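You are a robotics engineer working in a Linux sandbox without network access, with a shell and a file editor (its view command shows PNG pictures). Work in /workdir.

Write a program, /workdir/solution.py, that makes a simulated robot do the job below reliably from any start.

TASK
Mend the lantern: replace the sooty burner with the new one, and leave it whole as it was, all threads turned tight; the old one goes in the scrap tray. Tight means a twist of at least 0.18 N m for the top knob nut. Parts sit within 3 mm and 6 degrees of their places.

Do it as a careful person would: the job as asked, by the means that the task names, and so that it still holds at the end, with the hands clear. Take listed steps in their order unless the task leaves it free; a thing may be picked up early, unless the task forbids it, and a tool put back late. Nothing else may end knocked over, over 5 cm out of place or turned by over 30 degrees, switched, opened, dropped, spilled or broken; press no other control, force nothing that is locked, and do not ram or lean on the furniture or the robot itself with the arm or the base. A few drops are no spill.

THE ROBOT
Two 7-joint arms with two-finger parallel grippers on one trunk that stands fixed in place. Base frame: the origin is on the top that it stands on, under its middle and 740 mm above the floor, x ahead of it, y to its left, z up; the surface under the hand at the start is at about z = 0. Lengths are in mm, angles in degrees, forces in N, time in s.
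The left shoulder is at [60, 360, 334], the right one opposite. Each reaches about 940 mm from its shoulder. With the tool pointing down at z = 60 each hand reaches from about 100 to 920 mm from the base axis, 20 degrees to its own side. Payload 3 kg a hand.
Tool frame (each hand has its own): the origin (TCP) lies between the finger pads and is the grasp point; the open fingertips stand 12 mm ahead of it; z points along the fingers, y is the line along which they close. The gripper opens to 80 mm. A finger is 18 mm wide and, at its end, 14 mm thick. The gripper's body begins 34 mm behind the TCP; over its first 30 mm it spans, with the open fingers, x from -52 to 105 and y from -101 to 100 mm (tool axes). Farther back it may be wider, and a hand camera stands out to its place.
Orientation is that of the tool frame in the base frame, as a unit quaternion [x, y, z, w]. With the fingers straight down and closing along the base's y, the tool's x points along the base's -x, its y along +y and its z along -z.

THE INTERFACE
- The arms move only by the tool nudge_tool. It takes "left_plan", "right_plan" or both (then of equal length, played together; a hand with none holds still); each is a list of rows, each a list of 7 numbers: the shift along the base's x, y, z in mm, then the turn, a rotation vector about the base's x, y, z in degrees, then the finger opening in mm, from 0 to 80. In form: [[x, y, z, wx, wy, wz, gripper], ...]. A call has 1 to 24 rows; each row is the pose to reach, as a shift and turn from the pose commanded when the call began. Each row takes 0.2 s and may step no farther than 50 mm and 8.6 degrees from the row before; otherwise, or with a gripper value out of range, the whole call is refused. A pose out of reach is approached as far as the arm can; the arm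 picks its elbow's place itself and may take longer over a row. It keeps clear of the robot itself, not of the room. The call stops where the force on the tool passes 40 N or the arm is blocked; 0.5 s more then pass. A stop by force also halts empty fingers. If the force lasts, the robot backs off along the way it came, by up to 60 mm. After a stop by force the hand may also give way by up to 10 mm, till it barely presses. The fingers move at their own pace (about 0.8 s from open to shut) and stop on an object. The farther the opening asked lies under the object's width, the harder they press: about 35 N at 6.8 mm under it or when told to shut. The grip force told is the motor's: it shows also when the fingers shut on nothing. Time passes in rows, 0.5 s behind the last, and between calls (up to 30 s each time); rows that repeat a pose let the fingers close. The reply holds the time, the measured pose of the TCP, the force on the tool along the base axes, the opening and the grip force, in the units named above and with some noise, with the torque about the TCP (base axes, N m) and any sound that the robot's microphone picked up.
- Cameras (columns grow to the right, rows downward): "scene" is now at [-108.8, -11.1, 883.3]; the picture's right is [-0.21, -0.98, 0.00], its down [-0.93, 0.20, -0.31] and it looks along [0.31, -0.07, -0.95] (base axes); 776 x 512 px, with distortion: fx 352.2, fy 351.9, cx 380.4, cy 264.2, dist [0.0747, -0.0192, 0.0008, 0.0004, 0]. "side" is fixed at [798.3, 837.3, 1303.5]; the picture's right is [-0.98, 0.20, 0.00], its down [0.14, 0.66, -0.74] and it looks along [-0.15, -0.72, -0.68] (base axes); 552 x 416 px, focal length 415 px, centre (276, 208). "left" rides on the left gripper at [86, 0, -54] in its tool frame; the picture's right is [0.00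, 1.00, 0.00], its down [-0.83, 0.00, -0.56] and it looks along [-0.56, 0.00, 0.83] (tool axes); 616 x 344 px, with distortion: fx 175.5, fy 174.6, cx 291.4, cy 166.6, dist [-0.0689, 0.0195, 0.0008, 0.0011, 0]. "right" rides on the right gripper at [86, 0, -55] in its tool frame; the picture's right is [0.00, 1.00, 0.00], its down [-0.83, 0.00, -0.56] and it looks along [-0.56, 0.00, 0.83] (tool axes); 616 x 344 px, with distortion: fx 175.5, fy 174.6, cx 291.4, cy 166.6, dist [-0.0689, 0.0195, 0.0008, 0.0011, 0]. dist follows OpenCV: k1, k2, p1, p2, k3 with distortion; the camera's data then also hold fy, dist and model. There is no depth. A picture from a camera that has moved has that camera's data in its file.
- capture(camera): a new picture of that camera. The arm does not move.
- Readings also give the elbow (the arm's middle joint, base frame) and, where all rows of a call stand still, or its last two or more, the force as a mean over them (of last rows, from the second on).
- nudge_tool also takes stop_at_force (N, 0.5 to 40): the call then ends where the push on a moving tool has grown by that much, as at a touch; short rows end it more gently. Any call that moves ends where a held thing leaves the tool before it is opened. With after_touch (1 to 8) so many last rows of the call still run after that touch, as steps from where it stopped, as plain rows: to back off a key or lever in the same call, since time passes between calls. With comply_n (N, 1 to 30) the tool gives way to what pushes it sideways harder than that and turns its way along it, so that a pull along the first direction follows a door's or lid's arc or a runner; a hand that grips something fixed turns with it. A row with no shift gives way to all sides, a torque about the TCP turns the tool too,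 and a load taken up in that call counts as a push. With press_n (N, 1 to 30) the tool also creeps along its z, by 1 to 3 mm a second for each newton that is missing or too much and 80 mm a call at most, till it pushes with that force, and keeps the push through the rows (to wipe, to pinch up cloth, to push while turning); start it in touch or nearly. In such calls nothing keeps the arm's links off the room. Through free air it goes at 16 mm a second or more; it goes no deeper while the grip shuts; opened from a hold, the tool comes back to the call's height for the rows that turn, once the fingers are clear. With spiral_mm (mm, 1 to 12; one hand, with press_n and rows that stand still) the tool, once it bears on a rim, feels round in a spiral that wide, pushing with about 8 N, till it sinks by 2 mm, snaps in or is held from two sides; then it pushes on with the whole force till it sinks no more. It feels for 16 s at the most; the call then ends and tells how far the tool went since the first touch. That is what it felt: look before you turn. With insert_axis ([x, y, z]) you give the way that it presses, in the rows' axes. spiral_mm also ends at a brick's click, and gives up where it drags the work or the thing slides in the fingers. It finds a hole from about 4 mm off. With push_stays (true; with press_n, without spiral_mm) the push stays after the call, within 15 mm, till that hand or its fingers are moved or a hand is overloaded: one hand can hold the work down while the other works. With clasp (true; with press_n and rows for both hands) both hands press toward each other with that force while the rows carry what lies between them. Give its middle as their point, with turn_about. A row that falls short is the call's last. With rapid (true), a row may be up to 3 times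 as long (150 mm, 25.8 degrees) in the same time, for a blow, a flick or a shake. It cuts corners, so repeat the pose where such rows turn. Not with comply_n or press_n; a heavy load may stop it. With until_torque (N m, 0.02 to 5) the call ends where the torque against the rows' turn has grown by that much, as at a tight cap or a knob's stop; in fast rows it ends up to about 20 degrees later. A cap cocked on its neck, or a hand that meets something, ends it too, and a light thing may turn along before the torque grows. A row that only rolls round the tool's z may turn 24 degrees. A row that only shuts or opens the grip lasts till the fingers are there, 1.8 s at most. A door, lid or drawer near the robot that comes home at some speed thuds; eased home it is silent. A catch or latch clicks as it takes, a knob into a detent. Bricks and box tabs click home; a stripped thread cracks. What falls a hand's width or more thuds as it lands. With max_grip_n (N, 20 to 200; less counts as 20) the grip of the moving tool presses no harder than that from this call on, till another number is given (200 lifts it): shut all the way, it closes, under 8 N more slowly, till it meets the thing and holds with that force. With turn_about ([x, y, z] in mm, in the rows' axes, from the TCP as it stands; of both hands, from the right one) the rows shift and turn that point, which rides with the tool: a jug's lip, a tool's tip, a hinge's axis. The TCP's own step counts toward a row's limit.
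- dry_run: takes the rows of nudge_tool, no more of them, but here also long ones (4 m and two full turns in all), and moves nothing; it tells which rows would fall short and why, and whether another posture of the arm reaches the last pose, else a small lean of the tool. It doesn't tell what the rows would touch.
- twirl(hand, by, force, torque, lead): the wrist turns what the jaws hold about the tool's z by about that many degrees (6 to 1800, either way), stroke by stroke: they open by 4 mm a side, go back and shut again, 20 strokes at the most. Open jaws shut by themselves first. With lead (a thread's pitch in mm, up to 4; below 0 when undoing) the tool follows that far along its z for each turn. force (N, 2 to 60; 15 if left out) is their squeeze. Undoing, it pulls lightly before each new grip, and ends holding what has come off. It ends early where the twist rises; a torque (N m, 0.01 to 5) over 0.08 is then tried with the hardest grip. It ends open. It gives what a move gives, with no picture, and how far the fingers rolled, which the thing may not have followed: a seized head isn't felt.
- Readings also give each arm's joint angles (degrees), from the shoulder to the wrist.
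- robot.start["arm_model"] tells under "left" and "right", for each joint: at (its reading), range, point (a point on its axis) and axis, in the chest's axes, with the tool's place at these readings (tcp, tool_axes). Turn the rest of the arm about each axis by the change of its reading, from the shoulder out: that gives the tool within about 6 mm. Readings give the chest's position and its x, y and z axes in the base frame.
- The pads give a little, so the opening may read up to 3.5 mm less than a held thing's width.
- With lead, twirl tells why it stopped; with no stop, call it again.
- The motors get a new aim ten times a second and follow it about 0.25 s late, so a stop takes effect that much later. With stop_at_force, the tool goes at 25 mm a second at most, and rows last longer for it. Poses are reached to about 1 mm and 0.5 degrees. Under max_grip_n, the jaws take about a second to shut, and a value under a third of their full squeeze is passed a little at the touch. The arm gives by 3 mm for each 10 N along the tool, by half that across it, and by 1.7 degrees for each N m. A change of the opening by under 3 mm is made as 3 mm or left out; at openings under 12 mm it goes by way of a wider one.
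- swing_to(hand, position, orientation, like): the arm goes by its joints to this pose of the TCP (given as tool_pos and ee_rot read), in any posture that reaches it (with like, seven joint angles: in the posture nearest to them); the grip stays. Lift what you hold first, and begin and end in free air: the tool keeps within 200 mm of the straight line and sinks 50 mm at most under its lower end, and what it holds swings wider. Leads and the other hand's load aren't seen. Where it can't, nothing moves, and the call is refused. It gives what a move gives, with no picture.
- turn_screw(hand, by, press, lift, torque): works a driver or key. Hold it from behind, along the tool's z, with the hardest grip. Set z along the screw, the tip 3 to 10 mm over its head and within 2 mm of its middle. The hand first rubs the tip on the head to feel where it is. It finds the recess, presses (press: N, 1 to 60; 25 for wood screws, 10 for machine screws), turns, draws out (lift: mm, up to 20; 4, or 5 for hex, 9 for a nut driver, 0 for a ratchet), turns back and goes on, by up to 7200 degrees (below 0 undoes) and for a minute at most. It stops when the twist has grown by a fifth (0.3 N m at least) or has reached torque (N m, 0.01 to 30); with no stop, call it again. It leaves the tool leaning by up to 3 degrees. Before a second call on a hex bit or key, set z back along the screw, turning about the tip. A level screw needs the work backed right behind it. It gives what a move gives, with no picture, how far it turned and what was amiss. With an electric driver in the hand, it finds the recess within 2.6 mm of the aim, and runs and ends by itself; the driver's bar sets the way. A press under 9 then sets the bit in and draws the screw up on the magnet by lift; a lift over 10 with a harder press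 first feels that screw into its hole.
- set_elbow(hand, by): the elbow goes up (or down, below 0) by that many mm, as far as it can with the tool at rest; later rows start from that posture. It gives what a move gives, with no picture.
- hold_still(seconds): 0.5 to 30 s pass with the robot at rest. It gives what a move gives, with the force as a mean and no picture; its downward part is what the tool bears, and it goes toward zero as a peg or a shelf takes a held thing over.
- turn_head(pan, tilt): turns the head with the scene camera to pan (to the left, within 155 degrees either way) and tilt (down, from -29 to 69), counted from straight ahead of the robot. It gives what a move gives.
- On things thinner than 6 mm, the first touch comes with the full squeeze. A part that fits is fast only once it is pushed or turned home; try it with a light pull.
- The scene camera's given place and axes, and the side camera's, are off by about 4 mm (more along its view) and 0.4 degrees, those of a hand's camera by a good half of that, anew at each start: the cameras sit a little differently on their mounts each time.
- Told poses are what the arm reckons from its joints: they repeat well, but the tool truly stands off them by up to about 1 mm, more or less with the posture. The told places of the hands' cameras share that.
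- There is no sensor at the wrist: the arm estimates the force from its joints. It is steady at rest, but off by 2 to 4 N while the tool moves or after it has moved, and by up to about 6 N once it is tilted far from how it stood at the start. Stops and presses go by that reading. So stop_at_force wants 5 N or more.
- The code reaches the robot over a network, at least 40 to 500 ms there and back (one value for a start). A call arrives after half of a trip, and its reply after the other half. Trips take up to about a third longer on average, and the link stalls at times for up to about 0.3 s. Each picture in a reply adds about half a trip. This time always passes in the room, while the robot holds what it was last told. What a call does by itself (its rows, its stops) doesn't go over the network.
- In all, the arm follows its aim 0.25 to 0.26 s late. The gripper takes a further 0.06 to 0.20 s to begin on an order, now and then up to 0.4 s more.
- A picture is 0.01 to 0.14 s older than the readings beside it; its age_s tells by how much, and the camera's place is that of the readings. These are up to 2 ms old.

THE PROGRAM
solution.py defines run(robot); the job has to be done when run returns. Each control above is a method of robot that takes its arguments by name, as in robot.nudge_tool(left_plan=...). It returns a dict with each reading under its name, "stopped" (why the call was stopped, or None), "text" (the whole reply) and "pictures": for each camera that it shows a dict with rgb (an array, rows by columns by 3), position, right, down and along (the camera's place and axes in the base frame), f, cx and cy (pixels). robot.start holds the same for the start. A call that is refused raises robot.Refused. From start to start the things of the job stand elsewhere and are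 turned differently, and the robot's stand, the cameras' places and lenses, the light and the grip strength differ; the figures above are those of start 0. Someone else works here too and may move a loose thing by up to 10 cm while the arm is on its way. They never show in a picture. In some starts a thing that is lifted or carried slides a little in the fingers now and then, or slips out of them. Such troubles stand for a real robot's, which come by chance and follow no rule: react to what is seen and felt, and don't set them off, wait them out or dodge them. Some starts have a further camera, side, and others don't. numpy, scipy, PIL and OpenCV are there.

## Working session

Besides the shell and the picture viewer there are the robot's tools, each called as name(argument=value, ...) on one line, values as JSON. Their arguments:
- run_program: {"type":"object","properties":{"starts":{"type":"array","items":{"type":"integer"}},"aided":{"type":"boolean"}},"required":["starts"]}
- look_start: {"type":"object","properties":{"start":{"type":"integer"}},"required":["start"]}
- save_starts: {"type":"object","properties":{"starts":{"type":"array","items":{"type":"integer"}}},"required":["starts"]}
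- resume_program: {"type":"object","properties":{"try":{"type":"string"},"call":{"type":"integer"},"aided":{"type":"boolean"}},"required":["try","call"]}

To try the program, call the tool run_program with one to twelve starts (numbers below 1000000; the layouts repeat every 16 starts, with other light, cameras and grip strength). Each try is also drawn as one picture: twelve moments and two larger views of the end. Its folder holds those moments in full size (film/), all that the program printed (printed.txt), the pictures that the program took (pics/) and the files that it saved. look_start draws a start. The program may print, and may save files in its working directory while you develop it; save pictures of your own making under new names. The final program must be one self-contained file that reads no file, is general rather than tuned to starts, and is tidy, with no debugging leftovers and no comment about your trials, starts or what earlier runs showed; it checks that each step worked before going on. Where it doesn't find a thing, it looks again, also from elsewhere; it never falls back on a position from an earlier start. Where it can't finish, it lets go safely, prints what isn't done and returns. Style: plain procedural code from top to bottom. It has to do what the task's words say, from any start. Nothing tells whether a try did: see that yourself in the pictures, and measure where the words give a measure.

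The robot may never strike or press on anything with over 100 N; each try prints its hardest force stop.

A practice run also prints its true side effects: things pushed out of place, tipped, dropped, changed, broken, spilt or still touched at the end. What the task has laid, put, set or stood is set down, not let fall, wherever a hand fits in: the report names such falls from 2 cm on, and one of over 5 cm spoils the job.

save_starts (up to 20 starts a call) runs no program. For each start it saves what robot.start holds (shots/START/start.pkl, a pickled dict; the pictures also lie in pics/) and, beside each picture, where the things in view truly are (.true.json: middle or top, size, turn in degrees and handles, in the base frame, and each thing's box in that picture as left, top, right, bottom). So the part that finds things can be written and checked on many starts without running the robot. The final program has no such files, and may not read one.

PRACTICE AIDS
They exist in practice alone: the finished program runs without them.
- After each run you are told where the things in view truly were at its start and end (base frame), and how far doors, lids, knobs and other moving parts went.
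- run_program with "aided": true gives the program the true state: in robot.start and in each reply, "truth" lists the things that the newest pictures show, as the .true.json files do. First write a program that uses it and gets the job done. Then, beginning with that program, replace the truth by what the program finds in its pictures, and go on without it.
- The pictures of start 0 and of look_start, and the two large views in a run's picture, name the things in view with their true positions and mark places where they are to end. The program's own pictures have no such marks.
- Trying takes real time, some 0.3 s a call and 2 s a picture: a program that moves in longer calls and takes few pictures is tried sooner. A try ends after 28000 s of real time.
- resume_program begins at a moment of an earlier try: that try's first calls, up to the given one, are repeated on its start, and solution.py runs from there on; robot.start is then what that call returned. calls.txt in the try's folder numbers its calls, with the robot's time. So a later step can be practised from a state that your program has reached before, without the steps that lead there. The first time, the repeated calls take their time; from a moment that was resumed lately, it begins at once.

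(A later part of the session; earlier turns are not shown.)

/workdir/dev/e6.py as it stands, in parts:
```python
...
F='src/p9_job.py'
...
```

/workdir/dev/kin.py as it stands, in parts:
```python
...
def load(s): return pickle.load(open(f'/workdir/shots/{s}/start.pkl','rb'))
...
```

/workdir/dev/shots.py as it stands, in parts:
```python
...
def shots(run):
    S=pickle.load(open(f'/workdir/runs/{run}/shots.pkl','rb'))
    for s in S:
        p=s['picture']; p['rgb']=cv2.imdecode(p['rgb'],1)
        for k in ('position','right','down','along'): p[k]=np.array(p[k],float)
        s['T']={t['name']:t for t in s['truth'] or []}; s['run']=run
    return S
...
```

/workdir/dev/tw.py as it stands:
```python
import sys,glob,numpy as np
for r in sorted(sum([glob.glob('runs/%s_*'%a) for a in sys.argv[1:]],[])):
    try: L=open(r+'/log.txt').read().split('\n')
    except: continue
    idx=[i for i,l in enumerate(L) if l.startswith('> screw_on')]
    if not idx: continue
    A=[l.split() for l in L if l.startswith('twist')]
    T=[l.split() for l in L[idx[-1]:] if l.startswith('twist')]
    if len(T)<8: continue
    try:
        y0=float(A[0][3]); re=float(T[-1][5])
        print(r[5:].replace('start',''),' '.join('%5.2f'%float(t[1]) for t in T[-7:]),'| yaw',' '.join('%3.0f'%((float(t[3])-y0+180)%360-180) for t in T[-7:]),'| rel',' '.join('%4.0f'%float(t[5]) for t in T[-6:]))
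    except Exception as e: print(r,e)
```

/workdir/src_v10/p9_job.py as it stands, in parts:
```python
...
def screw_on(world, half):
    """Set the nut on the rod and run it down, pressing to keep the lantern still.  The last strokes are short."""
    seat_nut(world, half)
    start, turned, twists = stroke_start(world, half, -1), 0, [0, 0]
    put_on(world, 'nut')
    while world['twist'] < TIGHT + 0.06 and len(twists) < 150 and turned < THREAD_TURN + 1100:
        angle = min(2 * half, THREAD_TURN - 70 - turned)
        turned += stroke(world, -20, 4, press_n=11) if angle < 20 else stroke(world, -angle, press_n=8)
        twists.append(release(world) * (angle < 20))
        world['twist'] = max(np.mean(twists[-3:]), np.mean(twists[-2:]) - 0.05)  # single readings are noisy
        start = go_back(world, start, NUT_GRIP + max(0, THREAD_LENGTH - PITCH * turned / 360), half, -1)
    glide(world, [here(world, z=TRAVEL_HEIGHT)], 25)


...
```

run_program(starts=[532,534,536,537,538,539,540,541,542,543,544,548], aided=true)

```text
start 532: the program ran to its end; ended at 912 s after 441 calls; force stops 0; side effects: none; picture: runs/041_start532/film.png
truly, at the start (base frame, mm): hire lantern tank middle [83.0, -134.0, 99.0], turned -77.0 degrees; burner middle [247.0, -391.0, 21.0], turned 113.0 degrees; lantern shade middle [83.0, -133.0, 175.0], turned -77.0 degrees; top knob nut middle [83.0, -133.0, 200.0], turned -77.0 degrees; scrap tray top [230.0, 352.0, 4.0], turned -126.0 degrees; teal t-shirt middle [621.0, -416.0, 37.0], its own corners (two of the hem, then the upper outer ends) [[542.0, -420.0, 6.0], [614.0, -412.0, 6.0], [670.0, -514.0, 6.0], [566.0, -339.0, 6.0]], the middle of its top edge [705.0, -438.0, 10.0], 21% lying open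; washing basket middle [618.0, -425.0, 40.0], turned -90.0 degrees; lantern leaflet middle [345.0, -25.0, 133.0], turned -86.0 degrees
truly, at the end (base frame, mm): hire lantern tank middle [82.0, -135.0, 99.0], turned -76.0 degrees; lantern shade middle [82.0, -134.0, 175.0], turned -74.0 degrees; top knob nut middle [82.0, -135.0, 200.0], turned -14.0 degrees; sooty burner middle [236.0, 352.0, 16.0], turned -78.0 degrees; scrap tray top [230.0, 352.0, 4.0], turned -126.0 degrees; lantern leaflet middle [345.0, -25.0, 133.0], turned -86.0 degrees; spare part stand middle [238.0, -350.0, 11.0], turned -76.0 degrees
cpu 55 The lantern is mended. twist 0.28

start 534: the program ran to its end; ended at 1036 s after 560 calls; force stops 0; side effects: none; picture: runs/041_start534/film.png
truly, at the start (base frame, mm): hire lantern tank middle [82.0, -199.0, 99.0], turned -91.0 degrees; burner middle [248.0, -355.0, 21.0], turned 147.0 degrees; gauze mantle middle [82.0, -198.0, 117.0], turned -91.0 degrees; lantern globe middle [82.0, -198.0, 110.0], turned -91.0 degrees; lantern shade middle [82.0, -198.0, 175.0], turned -91.0 degrees; top knob nut middle [82.0, -198.0, 200.0], turned -91.0 degrees; sooty burner middle [82.0, -198.0, 87.0], turned -91.0 degrees; scrap tray top [257.0, 272.0, 4.0], turned -104.0 degrees; teal t-shirt middle [621.0, -466.0, 37.0], its own corners (two of the hem, then the upper outer ends) [[542.0, -470.0, 6.0], [614.0, -462.0, 6.0], [670.0, -564.0, 6.0], [566.0, -389.0, 6.0]], the middle of its top edge [705.0, -488.0, 10.0], 21% lying open; washing basket middle [618.0, -475.0, 40.0], turned -90.0 degrees; lantern leaflet middle [409.0, -74.0, 133.0], turned -99.0 degrees
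truly, at the end (base frame, mm): hire lantern tank middle [80.0, -199.0, 99.0], turned -91.0 degrees; gauze mantle middle [81.0, -198.0, 117.0], turned -91.0 degrees; lantern globe middle [82.0, -199.0, 110.0], turned -89.0 degrees; lantern shade middle [81.0, -198.0, 175.0], turned 176.0 degrees; top knob nut middle [80.0, -198.0, 200.0], turned 29.0 degrees; sooty burner middle [263.0, 272.0, 16.0], turned -134.0 degrees; scrap tray top [257.0, 272.0, 4.0], turned -104.0 degrees; lantern leaflet middle [409.0, -74.0, 133.0], turned -99.0 degrees; spare part stand middle [213.0, -399.0, 11.0], turned -85.0 degrees
cpu 42 The lantern is mended. twist 0.27

start 536: the program ran to its end; ended at 874 s after 466 calls; force stops 0; side effects: none; picture: runs/041_start536/film.png
truly, at the start (base frame, mm): hire lantern tank middle [21.0, -146.0, 99.0], turned -104.0 degrees; burner middle [238.0, -306.0, 21.0], turned -25.0 degrees; lantern shade middle [22.0, -145.0, 175.0], turned -104.0 degrees; top knob nut middle [22.0, -145.0, 200.0], turned -104.0 degrees; scrap tray top [244.0, 356.0, 4.0], turned -110.0 degrees; lantern leaflet middle [424.0, -21.0, 133.0], turned -97.0 degrees; spare part stand middle [241.0, -347.0, 11.0], turned -99.0 degrees
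truly, at the end (base frame, mm): hire lantern tank middle [21.0, -150.0, 99.0], turned -108.0 degrees; lantern shade middle [22.0, -149.0, 175.0], turned -108.0 degrees; top knob nut middle [21.0, -149.0, 200.0], turned 11.0 degrees; sooty burner middle [252.0, 358.0, 16.0], turned -94.0 degrees; scrap tray top [244.0, 356.0, 4.0], turned -110.0 degrees; spare part stand middle [240.0, -347.0, 11.0], turned -99.0 degrees
cpu 45 The lantern is mended. twist 0.24

start 537: the program ran to its end; ended at 814 s after 458 calls; force stops 0; side effects: none; picture: runs/041_start537/film.png
truly, at the start (base frame, mm): hire lantern tank middle [159.0, -174.0, 99.0], turned -103.0 degrees; burner middle [260.0, -442.0, 21.0], turned 173.0 degrees; lantern globe middle [159.0, -173.0, 110.0], turned -103.0 degrees; lantern shade middle [159.0, -173.0, 175.0], turned -103.0 degrees; top knob nut middle [159.0, -173.0, 200.0], turned -103.0 degrees; sooty burner middle [159.0, -173.0, 87.0], turned -103.0 degrees; scrap tray top [242.0, 215.0, 4.0], turned -87.0 degrees; lantern leaflet middle [454.0, -37.0, 133.0], turned -80.0 degrees; spare part stand middle [214.0, -411.0, 11.0], turned -92.0 degrees
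truly, at the end (base frame, mm): hire lantern tank middle [158.0, -175.0, 99.0], turned -98.0 degrees; lantern shade middle [158.0, -175.0, 175.0], turned -115.0 degrees; top knob nut middle [158.0, -175.0, 200.0], turned -104.0 degrees; sooty burner middle [247.0, 214.0, 16.0], turned 160.0 degrees; scrap tray top [242.0, 215.0, 4.0], turned -87.0 degrees; lantern leaflet middle [454.0, -37.0, 133.0], turned -80.0 degrees; spare part stand middle [214.0, -412.0, 11.0], turned -92.0 degrees
cpu 55 The lantern is mended. twist 0.25

start 538: the program ran to its end; ended at 1073 s after 662 calls; force stops 0; side effects: none; picture: runs/041_start538/film.png
truly, at the start (base frame, mm): hire lantern tank middle [87.0, -199.0, 99.0], turned -74.0 degrees; burner middle [195.0, -335.0, 21.0], turned -146.0 degrees; lantern shade middle [87.0, -198.0, 175.0], turned -74.0 degrees; top knob nut middle [87.0, -198.0, 200.0], turned -74.0 degrees; scrap tray top [225.0, 337.0, 4.0], turned -105.0 degrees; lantern leaflet middle [376.0, 14.0, 133.0], turned -91.0 degrees; teal t-shirt middle [621.0, -416.0, 37.0], its own corners (two of the hem, then the upper outer ends) [[542.0, -420.0, 6.0], [614.0, -412.0, 6.0], [670.0, -514.0, 6.0], [566.0, -339.0, 6.0]], the middle of its top edge [705.0, -438.0, 10.0], 21% lying open
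truly, at the end (base frame, mm): hire lantern tank middle [89.0, -200.0, 99.0], turned -75.0 degrees; lantern shade middle [89.0, -200.0, 175.0], turned 177.0 degrees; top knob nut middle [89.0, -199.0, 200.0], turned 55.0 degrees; sooty burner middle [230.0, 338.0, 16.0], turned -113.0 degrees; scrap tray top [225.0, 337.0, 4.0], turned -105.0 degrees; spare part stand middle [231.0, -336.0, 11.0], turned -102.0 degrees; lantern leaflet middle [376.0, 14.0, 133.0], turned -91.0 degrees
cpu 42 The lantern is mended. twist 0.24

start 539: the program ran to its end; ended at 845 s after 437 calls; force stops 0; side effects: none; picture: runs/041_start539/film.png
truly, at the start (base frame, mm): hire lantern tank middle [137.0, -22.0, 99.0], turned -114.0 degrees; burner middle [176.0, -417.0, 21.0], turned -6.0 degrees; lantern shade middle [137.0, -21.0, 175.0], turned -114.0 degrees; top knob nut middle [137.0, -21.0, 200.0], turned -114.0 degrees; scrap tray top [223.0, 245.0, 4.0], turned -106.0 degrees; lantern leaflet middle [457.0, -44.0, 133.0], turned -101.0 degrees
truly, at the end (base frame, mm): hire lantern tank middle [135.0, -23.0, 99.0], turned -118.0 degrees; lantern shade middle [136.0, -22.0, 175.0], turned 162.0 degrees; top knob nut middle [135.0, -22.0, 200.0], turned -91.0 degrees; sooty burner middle [228.0, 247.0, 16.0], turned -101.0 degrees; scrap tray top [223.0, 245.0, 4.0], turned -106.0 degrees; scrap tray middle [223.0, 245.0, 15.0], turned -106.0 degrees; lantern leaflet middle [457.0, -44.0, 133.0], turned -101.0 degrees
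cpu 42 Missed('shield') | Missed('shield') | The lantern is mended. twist 0.32

start 540: the program ran to its end; ended at 964 s after 470 calls; force stops 0; side effects: none; picture: runs/041_start540/film.png
truly, at the start (base frame, mm): hire lantern tank middle [139.0, -105.0, 99.0], turned -160.0 degrees; burner middle [261.0, -476.0, 21.0], turned -50.0 degrees; gauze mantle middle [140.0, -105.0, 117.0], turned -160.0 degrees; lantern globe middle [140.0, -105.0, 110.0], turned -160.0 degrees; heat shield middle [140.0, -105.0, 153.0], turned -160.0 degrees; lantern shade middle [140.0, -105.0, 175.0], turned -160.0 degrees; top knob nut middle [140.0, -105.0, 200.0], turned -160.0 degrees; sooty burner middle [140.0, -105.0, 87.0], turned -160.0 degrees; scrap tray top [233.0, 216.0, 4.0], turned -87.0 degrees; lantern leaflet middle [418.0, -105.0, 133.0], turned -97.0 degrees; teal t-shirt middle [621.0, -566.0, 37.0], its own corners (two of the hem, then the upper outer ends) [[542.0, -570.0, 6.0], [614.0, -562.0, 6.0], [670.0, -664.0, 6.0], [566.0, -489.0, 6.0]], the middle of its top edge [705.0, -588.0, 10.0], 21% lying open
truly, at the end (base frame, mm): hire lantern tank middle [139.0, -105.0, 99.0], turned -160.0 degrees; gauze mantle middle [140.0, -105.0, 117.0], turned -161.0 degrees; lantern globe middle [140.0, -106.0, 110.0], turned -160.0 degrees; heat shield middle [140.0, -105.0, 153.0], turned -179.0 degrees; slotted chimney middle [140.0, -105.0, 160.0], turned 5.0 degrees; lantern shade middle [139.0, -105.0, 175.0], turned -160.0 degrees; top knob nut middle [140.0, -105.0, 200.0], turned 112.0 degrees; sooty burner middle [241.0, 213.0, 16.0], turned 138.0 degrees; scrap tray top [233.0, 216.0, 4.0], turned -87.0 degrees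; lantern leaflet middle [418.0, -105.0, 133.0], turned -97.0 degrees
cpu 50 The lantern is mended. twist 0.24

start 541: the program ran to its end; ended at 1180 s after 663 calls; force stops 0; side effects: none; picture: runs/041_start541/film.png
truly, at the start (base frame, mm): hire lantern tank middle [129.0, 128.0, 99.0], turned -147.0 degrees; burner middle [164.0, -265.0, 21.0], turned 90.0 degrees; gauze mantle middle [129.0, 128.0, 117.0], turned -147.0 degrees; lantern globe middle [129.0, 128.0, 110.0], turned -147.0 degrees; heat shield middle [129.0, 128.0, 153.0], turned -147.0 degrees; lantern shade middle [129.0, 128.0, 175.0], turned -147.0 degrees; top knob nut middle [129.0, 128.0, 200.0], turned -147.0 degrees; sooty burner middle [129.0, 128.0, 87.0], turned -147.0 degrees; scrap tray top [263.0, 412.0, 4.0], turned -72.0 degrees; lantern leaflet middle [444.0, 84.0, 133.0], turned -81.0 degrees
truly, at the end (base frame, mm): hire lantern tank middle [130.0, 130.0, 99.0], turned -129.0 degrees; burner middle [130.0, 131.0, 87.0], turned 0.0 degrees; gauze mantle middle [130.0, 130.0, 117.0], turned -128.0 degrees; lantern globe middle [131.0, 130.0, 110.0], turned -131.0 degrees; heat shield middle [130.0, 130.0, 153.0], turned 139.0 degrees; lantern shade middle [130.0, 130.0, 175.0], turned 105.0 degrees; top knob nut middle [130.0, 131.0, 200.0], turned -143.0 degrees; sooty burner middle [279.0, 427.0, 16.0], turned -62.0 degrees; scrap tray top [263.0, 412.0, 4.0], turned -72.0 degrees; lantern leaflet middle [444.0, 84.0, 133.0], turned -81.0 degrees; scrap tray middle [263.0, 412.0, 15.0], turned -72.0 degrees
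cpu 111 Dropped('chimney') | Dropped('shade') | Dropped('nut') | The lantern is mended. twist 0.3

start 542: the program ran to its end; ended at 841 s after 500 calls; force stops 0; side effects: none; picture: runs/041_start542/film.png
truly, at the start (base frame, mm): hire lantern tank middle [108.0, -140.0, 99.0], turned -83.0 degrees; burner middle [229.0, -538.0, 12.0], turned -37.0 degrees; gauze mantle middle [108.0, -140.0, 117.0], turned -83.0 degrees; lantern globe middle [108.0, -140.0, 110.0], turned -83.0 degrees; lantern shade middle [108.0, -140.0, 175.0], turned -83.0 degrees; top knob nut middle [108.0, -140.0, 200.0], turned -83.0 degrees; sooty burner middle [108.0, -140.0, 87.0], turned -83.0 degrees; scrap tray top [161.0, 189.0, 4.0], turned -71.0 degrees; spare part stand middle [189.0, -435.0, 11.0], turned -89.0 degrees; lantern leaflet middle [390.0, -90.0, 133.0], turned -99.0 degrees; teal t-shirt middle [571.0, -566.0, 37.0], its own corners (two of the hem, then the upper outer ends) [[492.0, -570.0, 6.0], [564.0, -562.0, 6.0], [620.0, -664.0, 6.0], [516.0, -489.0, 6.0]], the middle of its top edge [655.0, -588.0, 10.0], 21% lying open; washing basket middle [568.0, -575.0, 40.0], turned -90.0 degrees
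truly, at the end (base frame, mm): hire lantern tank middle [107.0, -143.0, 99.0], turned -89.0 degrees; burner middle [106.0, -142.0, 87.0], turned -10.0 degrees; gauze mantle middle [106.0, -142.0, 117.0], turned -99.0 degrees; lantern globe middle [105.0, -141.0, 110.0], turned -89.0 degrees; lantern shade middle [107.0, -143.0, 175.0], turned -88.0 degrees; top knob nut middle [107.0, -142.0, 200.0], turned -4.0 degrees; sooty burner middle [167.0, 190.0, 16.0], turned -121.0 degrees; scrap tray top [161.0, 189.0, 4.0], turned -71.0 degrees; lantern leaflet middle [390.0, -90.0, 133.0], turned -99.0 degrees; spare part stand middle [189.0, -435.0, 11.0], turned -89.0 degrees
cpu 51 The lantern is mended. twist 0.34

start 543: the program ran to its end; ended at 940 s after 480 calls; force stops 0; side effects: none; picture: runs/041_start543/film.png
truly, at the start (base frame, mm): hire lantern tank middle [27.0, -142.0, 99.0], turned -93.0 degrees; gauze mantle middle [27.0, -141.0, 117.0], turned -93.0 degrees; lantern globe middle [27.0, -141.0, 110.0], turned -93.0 degrees; heat shield middle [27.0, -141.0, 153.0], turned -93.0 degrees; lantern shade middle [27.0, -141.0, 175.0], turned -93.0 degrees; top knob nut middle [27.0, -141.0, 200.0], turned -93.0 degrees; sooty burner middle [27.0, -141.0, 87.0], turned -93.0 degrees; scrap tray top [225.0, 196.0, 4.0], turned -70.0 degrees; lantern leaflet middle [372.0, -171.0, 133.0], turned -80.0 degrees; teal t-shirt middle [571.0, -566.0, 37.0], its own corners (two of the hem, then the upper outer ends) [[492.0, -570.0, 6.0], [564.0, -562.0, 6.0], [620.0, -664.0, 6.0], [516.0, -489.0, 6.0]], the middle of its top edge [655.0, -588.0, 10.0], 21% lying open; washing basket middle [568.0, -575.0, 40.0],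 turned -90.0 degrees
truly, at the end (base frame, mm): hire lantern tank middle [25.0, -143.0, 99.0], turned -94.0 degrees; gauze mantle middle [26.0, -142.0, 117.0], turned -93.0 degrees; lantern globe middle [26.0, -143.0, 110.0], turned -93.0 degrees; heat shield middle [25.0, -142.0, 153.0], turned -80.0 degrees; lantern shade middle [25.0, -142.0, 175.0], turned -93.0 degrees; top knob nut middle [25.0, -143.0, 200.0], turned 34.0 degrees; sooty burner middle [231.0, 195.0, 16.0], turned -113.0 degrees; scrap tray top [225.0, 196.0, 4.0], turned -70.0 degrees; lantern leaflet middle [372.0, -171.0, 133.0], turned -80.0 degrees
cpu 55 Missed('lantern') | Missed('tray') | The lantern is mended. twist 0.24

start 544: the program ran to its end; ended at 1085 s after 581 calls; force stops 0; side effects: none; picture: runs/041_start544/film.png
truly, at the start (base frame, mm): hire lantern tank middle [92.0, -191.0, 99.0], turned -157.0 degrees; burner middle [127.0, -545.0, 18.0], turned -15.0 degrees; gauze mantle middle [93.0, -190.0, 117.0], turned -157.0 degrees; lantern globe middle [93.0, -190.0, 110.0], turned -157.0 degrees; heat shield middle [93.0, -190.0, 153.0], turned -157.0 degrees; lantern shade middle [93.0, -190.0, 175.0], turned -157.0 degrees; top knob nut middle [93.0, -190.0, 200.0], turned -157.0 degrees; sooty burner middle [93.0, -190.0, 87.0], turned -157.0 degrees; scrap tray top [184.0, 220.0, 4.0], turned -54.0 degrees; teal t-shirt middle [571.0, -566.0, 37.0], its own corners (two of the hem, then the upper outer ends) [[492.0, -570.0, 6.0], [564.0, -562.0, 6.0], [620.0, -664.0, 6.0], [516.0, -489.0, 6.0]], the middle of its top edge [655.0, -588.0, 10.0], 21% lying open; spare part stand middle [171.0, -493.0, 11.0], turned -103.0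 degrees; washing basket middle [568.0, -575.0, 40.0], turned -90.0 degrees; lantern leaflet middle [328.0, -175.0, 133.0], turned -98.0 degrees
truly, at the end (base frame, mm): hire lantern tank middle [94.0, -195.0, 99.0], turned -164.0 degrees; burner middle [94.0, -195.0, 87.0], turned 142.0 degrees; gauze mantle middle [94.0, -195.0, 117.0], turned -105.0 degrees; lantern globe middle [93.0, -195.0, 110.0], turned -103.0 degrees; heat shield middle [94.0, -194.0, 153.0], turned -164.0 degrees; lantern shade middle [94.0, -194.0, 175.0], turned -165.0 degrees; top knob nut middle [94.0, -194.0, 200.0], turned -84.0 degrees; sooty burner middle [199.0, 208.0, 16.0], turned 73.0 degrees; lantern leaflet middle [328.0, -175.0, 133.0], turned -98.0 degrees; spare part stand middle [171.0, -491.0, 11.0], turned -103.0 degrees
cpu 47 The lantern is mended. twist 0.33

start 548: the program ran to its end; ended at 877 s after 458 calls; force stops 0; side effects: none; picture: runs/041_start548/film.png
truly, at the start (base frame, mm): hire lantern tank middle [83.0, -134.0, 99.0], turned -77.0 degrees; burner middle [247.0, -391.0, 21.0], turned 113.0 degrees; lantern shade middle [83.0, -133.0, 175.0], turned -77.0 degrees; top knob nut middle [83.0, -133.0, 200.0], turned -77.0 degrees; scrap tray top [230.0, 352.0, 4.0], turned -126.0 degrees; lantern leaflet middle [345.0, -25.0, 133.0], turned -86.0 degrees; teal t-shirt middle [621.0, -416.0, 37.0], its own corners (two of the hem, then the upper outer ends) [[542.0, -420.0, 6.0], [614.0, -412.0, 6.0], [670.0, -514.0, 6.0], [566.0, -339.0, 6.0]], the middle of its top edge [705.0, -438.0, 10.0], 21% lying open; washing basket middle [618.0, -425.0, 40.0], turned -90.0 degrees
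truly, at the end (base frame, mm): hire lantern tank middle [82.0, -137.0, 99.0], turned -83.0 degrees; lantern shade middle [82.0, -136.0, 175.0], turned -93.0 degrees; top knob nut middle [82.0, -136.0, 200.0], turned -29.0 degrees; sooty burner middle [236.0, 353.0, 16.0], turned -71.0 degrees; scrap tray top [230.0, 352.0, 4.0], turned -126.0 degrees; lantern leaflet middle [345.0, -25.0, 133.0], turned -86.0 degrees; spare part stand middle [239.0, -350.0, 11.0], turned -76.0 degrees
cpu 53 The lantern is mended. twist 0.28
```

```bash
cd /workdir; cat > dev/tw3.py <<'E'
import sys,glob,pickle,numpy as np
X=[];F=[]
for r in sorted(sum([glob.glob('runs/%s_*'%a) for a in sys.argv[1:]],[])):
    L=open(r+'/log.txt').read().split('\n')
    idx=[i for i,l in enumerate(L) if l.startswith('> screw_on')]
    if not idx: continue
    T=[l.split() for l in L[idx[-1]:] if l.startswith('twist')]
    if len(T)<8: continue
    S=[s for s in pickle.load(open(r+'/shots.pkl','rb')) if s['label'].startswith('seat_nut')][-1]
    Y={t['name']:t['yaw'] for t in S['truth']}
    if 'top knob nut' not in Y or 'hire lantern tank' not in Y: continue
    r0=Y['hire lantern tank']-Y['top knob nut']; past=[(float(t[5])-r0+180)%360-180 for t in T[-6:]]
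    X+=[(p,float(t[1])) for p,t in zip(past,T[-6:])]; F.append('%s:%.0f'%(r[-3:],past[-1]))
print(' '.join(F)); X=np.array(X)
for a in range(-60,61,6):
    m=(X[:,0]>=a)&(X[:,0]<a+6)
    if m.sum()>2: print(a+3,m.sum(),'%.2f +- %.2f'%(X[m,1].mean(),X[m,1].std()),end=' | ')
E
python3 dev/tw3.py 035 036 039 040 041; echo; python3 dev/tw.py 041
```

```text
209:31 210:32 213:31 214:31 215:28 218:23 220:34 221:28 222:33 223:31 214:50 320:24 321:-154 323:32 324:26 326:32 329:32 333:32 512:32 513:36 514:38 515:27 516:35 517:34 518:39 519:23 520:29 521:26 522:33 523:29 524:24 525:32 527:27 528:31 529:32 530:24 531:32 533:31 535:28 532:28 534:24 536:23 537:34 538:31 539:28 540:20 541:32 542:24 543:25 544:34 548:32
-57 3 -0.00 +- 0.04 | -51 19 0.00 +- 0.05 | -39 5 -0.07 +- 0.04 | -33 24 0.04 +- 0.06 | -27 9 -0.01 +- 0.04 | -21 6 -0.01 +- 0.03 | -15 19 0.04 +- 0.05 | -9 18 0.03 +- 0.05 | -3 10 0.05 +- 0.09 | 3 13 0.12 +- 0.06 | 9 24 0.16 +- 0.07 | 15 17 0.20 +- 0.08 | 21 29 0.24 +- 0.09 | 27 49 0.30 +- 0.10 | 33 39 0.34 +- 0.10 | 39 7 0.32 +- 0.10 | 
041_532  0.00  0.00  0.10  0.08  0.18  0.26  0.39 | yaw   3   3   3   2   2   2   1 | rel -144 -124 -105  -85  -70  -62
041_534  0.02  0.00 -0.03 -0.01  0.11  0.23  0.41 | yaw   0   0   0   0   0   0   0 | rel  147  167 -173 -153 -135 -120
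041_536 -0.03  0.03 -0.08 -0.10  0.00  0.26  0.32 | yaw  -1  -1  -1  -1  -1  -1  -5 | rel  137  157  177 -163 -126 -119
041_537  0.04 -0.06 -0.02  0.05  0.17  0.21  0.38 | yaw   4   4   4   4   5   5   5 | rel  -81  -62  -42  -13   -3    6
041_538 -0.10 -0.06  0.01  0.14  0.25  0.22  0.25 | yaw   0   0   0   0   0   0  -1 | rel  170 -170 -150 -136 -131 -130
041_539 -0.06 -0.06 -0.05  0.06  0.16  0.38  0.35 | yaw  -1  -1  -1  -1  -2  -2  -4 | rel  -96  -76  -57  -44  -27  -27
041_540 -0.06 -0.08  0.07  0.02  0.17  0.27  0.29 | yaw   0   0   0   1   1   0   0 | rel   -3   17   44   65   83   88
041_541  0.03 -0.05 -0.07  0.04  0.14  0.30  0.41 | yaw  19  19  19  19  19  19  17 | rel  -71  -51  -30  -11    1   14
041_542 -0.04  0.00 -0.03  0.01  0.09  0.41  0.37 | yaw  -1  -1  -1  -1  -3  -6  -6 | rel -163 -143 -121 -103  -87  -85
041_543  0.00  0.07  0.03  0.00  0.08  0.18  0.40 | yaw  -1  -1  -1  -1   0  -1  -1 | rel  129  149 -179 -158 -141 -128
041_544  0.05  0.07  0.05  0.05  0.19  0.36  0.40 | yaw  -1  -1  -1  -2  -3  -5  -7 | rel -131 -111  -95  -86  -80  -80
041_548  0.02 -0.06 -0.03  0.00  0.04  0.21  0.44 | yaw  -1  -1  -2  -2  -2  -4  -7 | rel -140 -126 -106  -87  -69  -54
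```

```bash
cd /workdir; sed -i "s/world\['twist'\] < TIGHT + 0.06/world['twist'] < TIGHT + 0.08/" src/p9_job.py; dev/build.sh final; awk 'length>120{print FILENAME": "FNR}' solution.py; python3 - <<'E'
import ast,re
s=open('/workdir/solution.py').read(); t=ast.parse(s)
names=[n.name for n in t.body if isinstance(n,(ast.FunctionDef,ast.ClassDef))]+[x.id for n in t.body if isinstance(n,ast.Assign) for g in n.targets for x in ast.walk(g) if isinstance(x,ast.Name)]
print('unused',[n for n in set(names) if len(re.findall(r'\b%s\b'%n,s))<2])
for f in t.body:
    if isinstance(f,ast.FunctionDef):
        st={x.id for x in ast.walk(f) if isinstance(x,ast.Name) and isinstance(x.ctx,ast.Store)}|{a.arg for a in f.args.args}
        ld={x.id for x in ast.walk(f) if isinstance(x,ast.Name) and isinstance(x.ctx,ast.Load)}
        if st-ld-{'_'}: print(f.name,st-ld-{'_'})
import builtins
glob=set(names)|set(dir(builtins))|{'np','cv2','suppress','partial','dijkstra','Rotation'}
for f in t.body:
    if isinstance(f,ast.FunctionDef):
        st={x.id for x in ast.walk(f) if isinstance(x,ast.Name) and isinstance(x.ctx,ast.Store)}|{a.arg for a in ast.walk(f) if isinstance(a,ast.arg)}
        ld={x.id for x in ast.walk(f) if isinstance(x,ast.Name) and isinstance(x.ctx,ast.Load)}
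        if ld-st-glob: print('undefined',f.name,ld-st-glob)
E
grep -n -i "truth\|open(\|pickle\|debug\|todo\|trial\|layout\|print(" solution.py; cat src/p6_see.py
```

```text
2041 solution.py
unused []
undefined mount_error {'contrast'}
undefined next_step {'dropped'}
undefined run {'trouble'}
2035:        print('Stopped:', trouble)
2041:    print('Not done: ' + '; '.join(left) if left else 'The lantern is mended.')
# ---------------------------------------------------------------- pictures

# Where a finger's dark pad meets its white body, counted from the pad's face: pairs of ends.
PAD_EDGES = np.array([[[8.6, 9, 9.6], [8.6, 9, -2.9]], [[7.6, 9, -4.4], [-8.4, 9, -4.4]]])
# The corners of a finger's tip and of its slanting shank.
FINGER_CORNERS = [[[x, y, z] for x in (-10, 9.5) for y in (0, 15) for z in (-5.5, 13)],
                  [[x, y, z] for x in (-10, 9.5) for y, z in ((8, -4), (16, -3), (29, -21), (29, -39), (7, -39))]]


def project(view, points):
    """The pixels (..., 2) at which points of the base frame appear; far outside for those behind the camera."""
    local = (np.asarray(points, np.float32) - view['place'].astype(np.float32)) @ view['axes'].astype(np.float32)
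    depth = np.maximum(local[..., 2], 1e-3)
    x, y = np.clip(local[..., 0] / depth, -2.6, 2.6), np.clip(local[..., 1] / depth, -2.6, 2.6)
    k1, k2, p1, p2, k3 = view.get('dist', [0] * 5)
    square = x * x + y * y
    near = np.minimum(square, 5)
    scale = 1 + near * (k1 + near * (k2 + near * k3))
    right = x * scale + 2 * p1 * x * y + p2 * (square + 2 * x * x)
    down = y * scale + 2 * p2 * x * y + p1 * (square + 2 * y * y)
    return np.stack([view['cx'] + view['f'] * right, view['cy'] + view.get('fy', view['f']) * down], -1)


def sample(image, pixels):
    """The image's values at the pixels; zero outside."""
    rows = pixels.reshape(-1, pixels.shape[-2], 2).astype(np.float32)
    values = [cv2.remap(image, rows[i:i + 30000], None, cv2.INTER_LINEAR) for i in range(0, len(rows), 30000)]
    return np.concatenate(values).reshape(pixels.shape[:-1] + image.shape[2:])


def grid(*axes):
    return np.stack(np.meshgrid(*axes, indexing='ij'), -1).reshape(-1, len(axes))


def climb(score, start, steps, rounds=7):
    """Raise the score from the start by trying ever finer steps in all its numbers; score takes a stack."""
    best = np.array(start, float)
    moves = grid(*[[-step, 0, step] if step else [0] for step in steps])
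    for k in range(rounds):
        for _ in range(4):
            move = moves[np.argmax(score(best + moves * 0.6 ** k) - 1e-9 * np.abs(moves).sum(1))]
            best += move * 0.6 ** k
            if not move.any():
                break
    return best


def mount_error(view, gap):
    """How far a hand camera sits from its told place, in the tool's axes, as the fingers in its picture show."""
    grey = cv2.GaussianBlur(view['colour'].mean(2), (0, 0), 0.6)
    edges = np.linspace(PAD_EDGES[:, 0], PAD_EDGES[:, 1], 10).reshape(-1, 3) + [0, gap / 2, 0]
    outward = np.tile([[0, 0.8, 0], [0, 0.8, -0.4]], (10, 1))
    points = np.vstack([edges + outward, edges - outward])
    points = np.vstack([points, points * [1, -1, 1]])

    def contrast(errors):
        values = sample(grey, project(view, view['tcp'] + (points - errors[:, None]) @ view['tool'].T))
        light, dark = values.reshape(len(errors), 2, 2, -1).transpose(2, 0, 1, 3)
        return ((light - dark) / (light + dark).mean(2, keepdims=True).clip(0.05)).mean((1, 2))

    errors = grid(*[np.arange(-9, 9.1, 1)] * 3)
    return climb(contrast, errors[contrast(errors).argmax()], [0.8] * 3)


def edge_maps(colour):
    """The direction in which the colour changes, as cosine and sine of twice its angle, weighted in three ways."""
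    smooth = cv2.GaussianBlur(np.sqrt(colour + 0.05), (0, 0), 0.6)
    gx, gy = cv2.Scharr(smooth, -1, 1, 0) / 32, cv2.Scharr(smooth, -1, 0, 1) / 32
    doubled = np.dstack([(gx * gx - gy * gy).sum(2), (2 * gx * gy).sum(2)])
    strength = (gx * gx + gy * gy).sum(2, keepdims=True) + 0.02 ** 2
    return {'plain': doubled / strength, 'broad': cv2.GaussianBlur(doubled / strength, (0, 0), 1.2),
            'sharp': doubled / strength ** 0.75}


def tones(rgb):
    """Each pixel's blueness, redness and brightness as logarithms, counted from those of the table's wood."""
    red, green, blue = np.log(cv2.GaussianBlur(rgb.astype(np.float32), (0, 0), 0.8) + 2).transpose(2, 0, 1)
    tone = np.dstack([blue - green, red - green, green])
    wood = (np.abs(tone[..., 0] + 0.42) < 0.22) & (np.abs(tone[..., 1] - 0.33) < 0.17)
    return tone - (np.median(tone[wood], 0) if wood.mean() > 0.02 else np.float32([-0.36, 0.33, np.median(green)]))


def blank_out(view, points):
    """Mark the part of the picture that a body with these corners hides."""
    cv2.fillConvexPoly(view['free'], cv2.convexHull(project(view, points).round().astype(np.int32)), 0)


def blank_gripper(view, gap):
    view['free'][int(view['cy'] + 0.77 * view['f']):] = 0
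    for side in (1, -1):
        for corners in FINGER_CORNERS:
            blank_out(view, view['tcp'] + ((np.array(corners) + [0, gap / 2, 0]) * [1, side, 1]) @ view['tool'].T)


def blank_balls(view, centres, radii):
    around = ring(1, 0, 12) @ view['axes'].T
    for centre, radius in zip(centres, radii):
        if (centre - view['place']) @ view['axes'][:, 2] > radius + 20:
            blank_out(view, centre + radius * around)
```

```bash
cd /workdir; wc -l solution.py; grep -n -i -E "truth|debug|open\(" solution.py | head; python3 -c "import ast;ast.parse(open('solution.py').read());print('ok')"; ls runs | tail -3; ls -la solution.py src | head -20
```

```text
2041 solution.py
ok
041_start543
041_start544
041_start548
-rw-r--r-- 1 agent agent 100673 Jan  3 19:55 solution.py

src:
total 128
drwxr-xr-x  3 agent agent  4096 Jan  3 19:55 .
drwxr-xr-x 19 agent agent  4096 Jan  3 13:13 ..
drwxr-xr-x  2 agent agent  4096 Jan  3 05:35 __pycache__
-rw-r--r--  1 agent agent  2133 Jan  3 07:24 p0_head.py
-rw-r--r--  1 agent agent 10754 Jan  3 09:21 p1_arm.py
-rw-r--r--  1 agent agent  6554 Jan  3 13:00 p2_plan.py
-rw-r--r--  1 agent agent 10262 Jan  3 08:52 p3_move.py
-rw-r--r--  1 agent agent  3092 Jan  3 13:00 p4_know.py
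-rw-r--r--  1 agent agent  5021 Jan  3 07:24 p6_see.py
-rw-r--r--  1 agent agent 13573 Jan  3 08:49 p7_match.py
-rw-r--r--  1 agent agent 15183 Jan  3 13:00 p8_find.py
-rw-r--r--  1 agent agent 34090 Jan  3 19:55 p9_job.py
```

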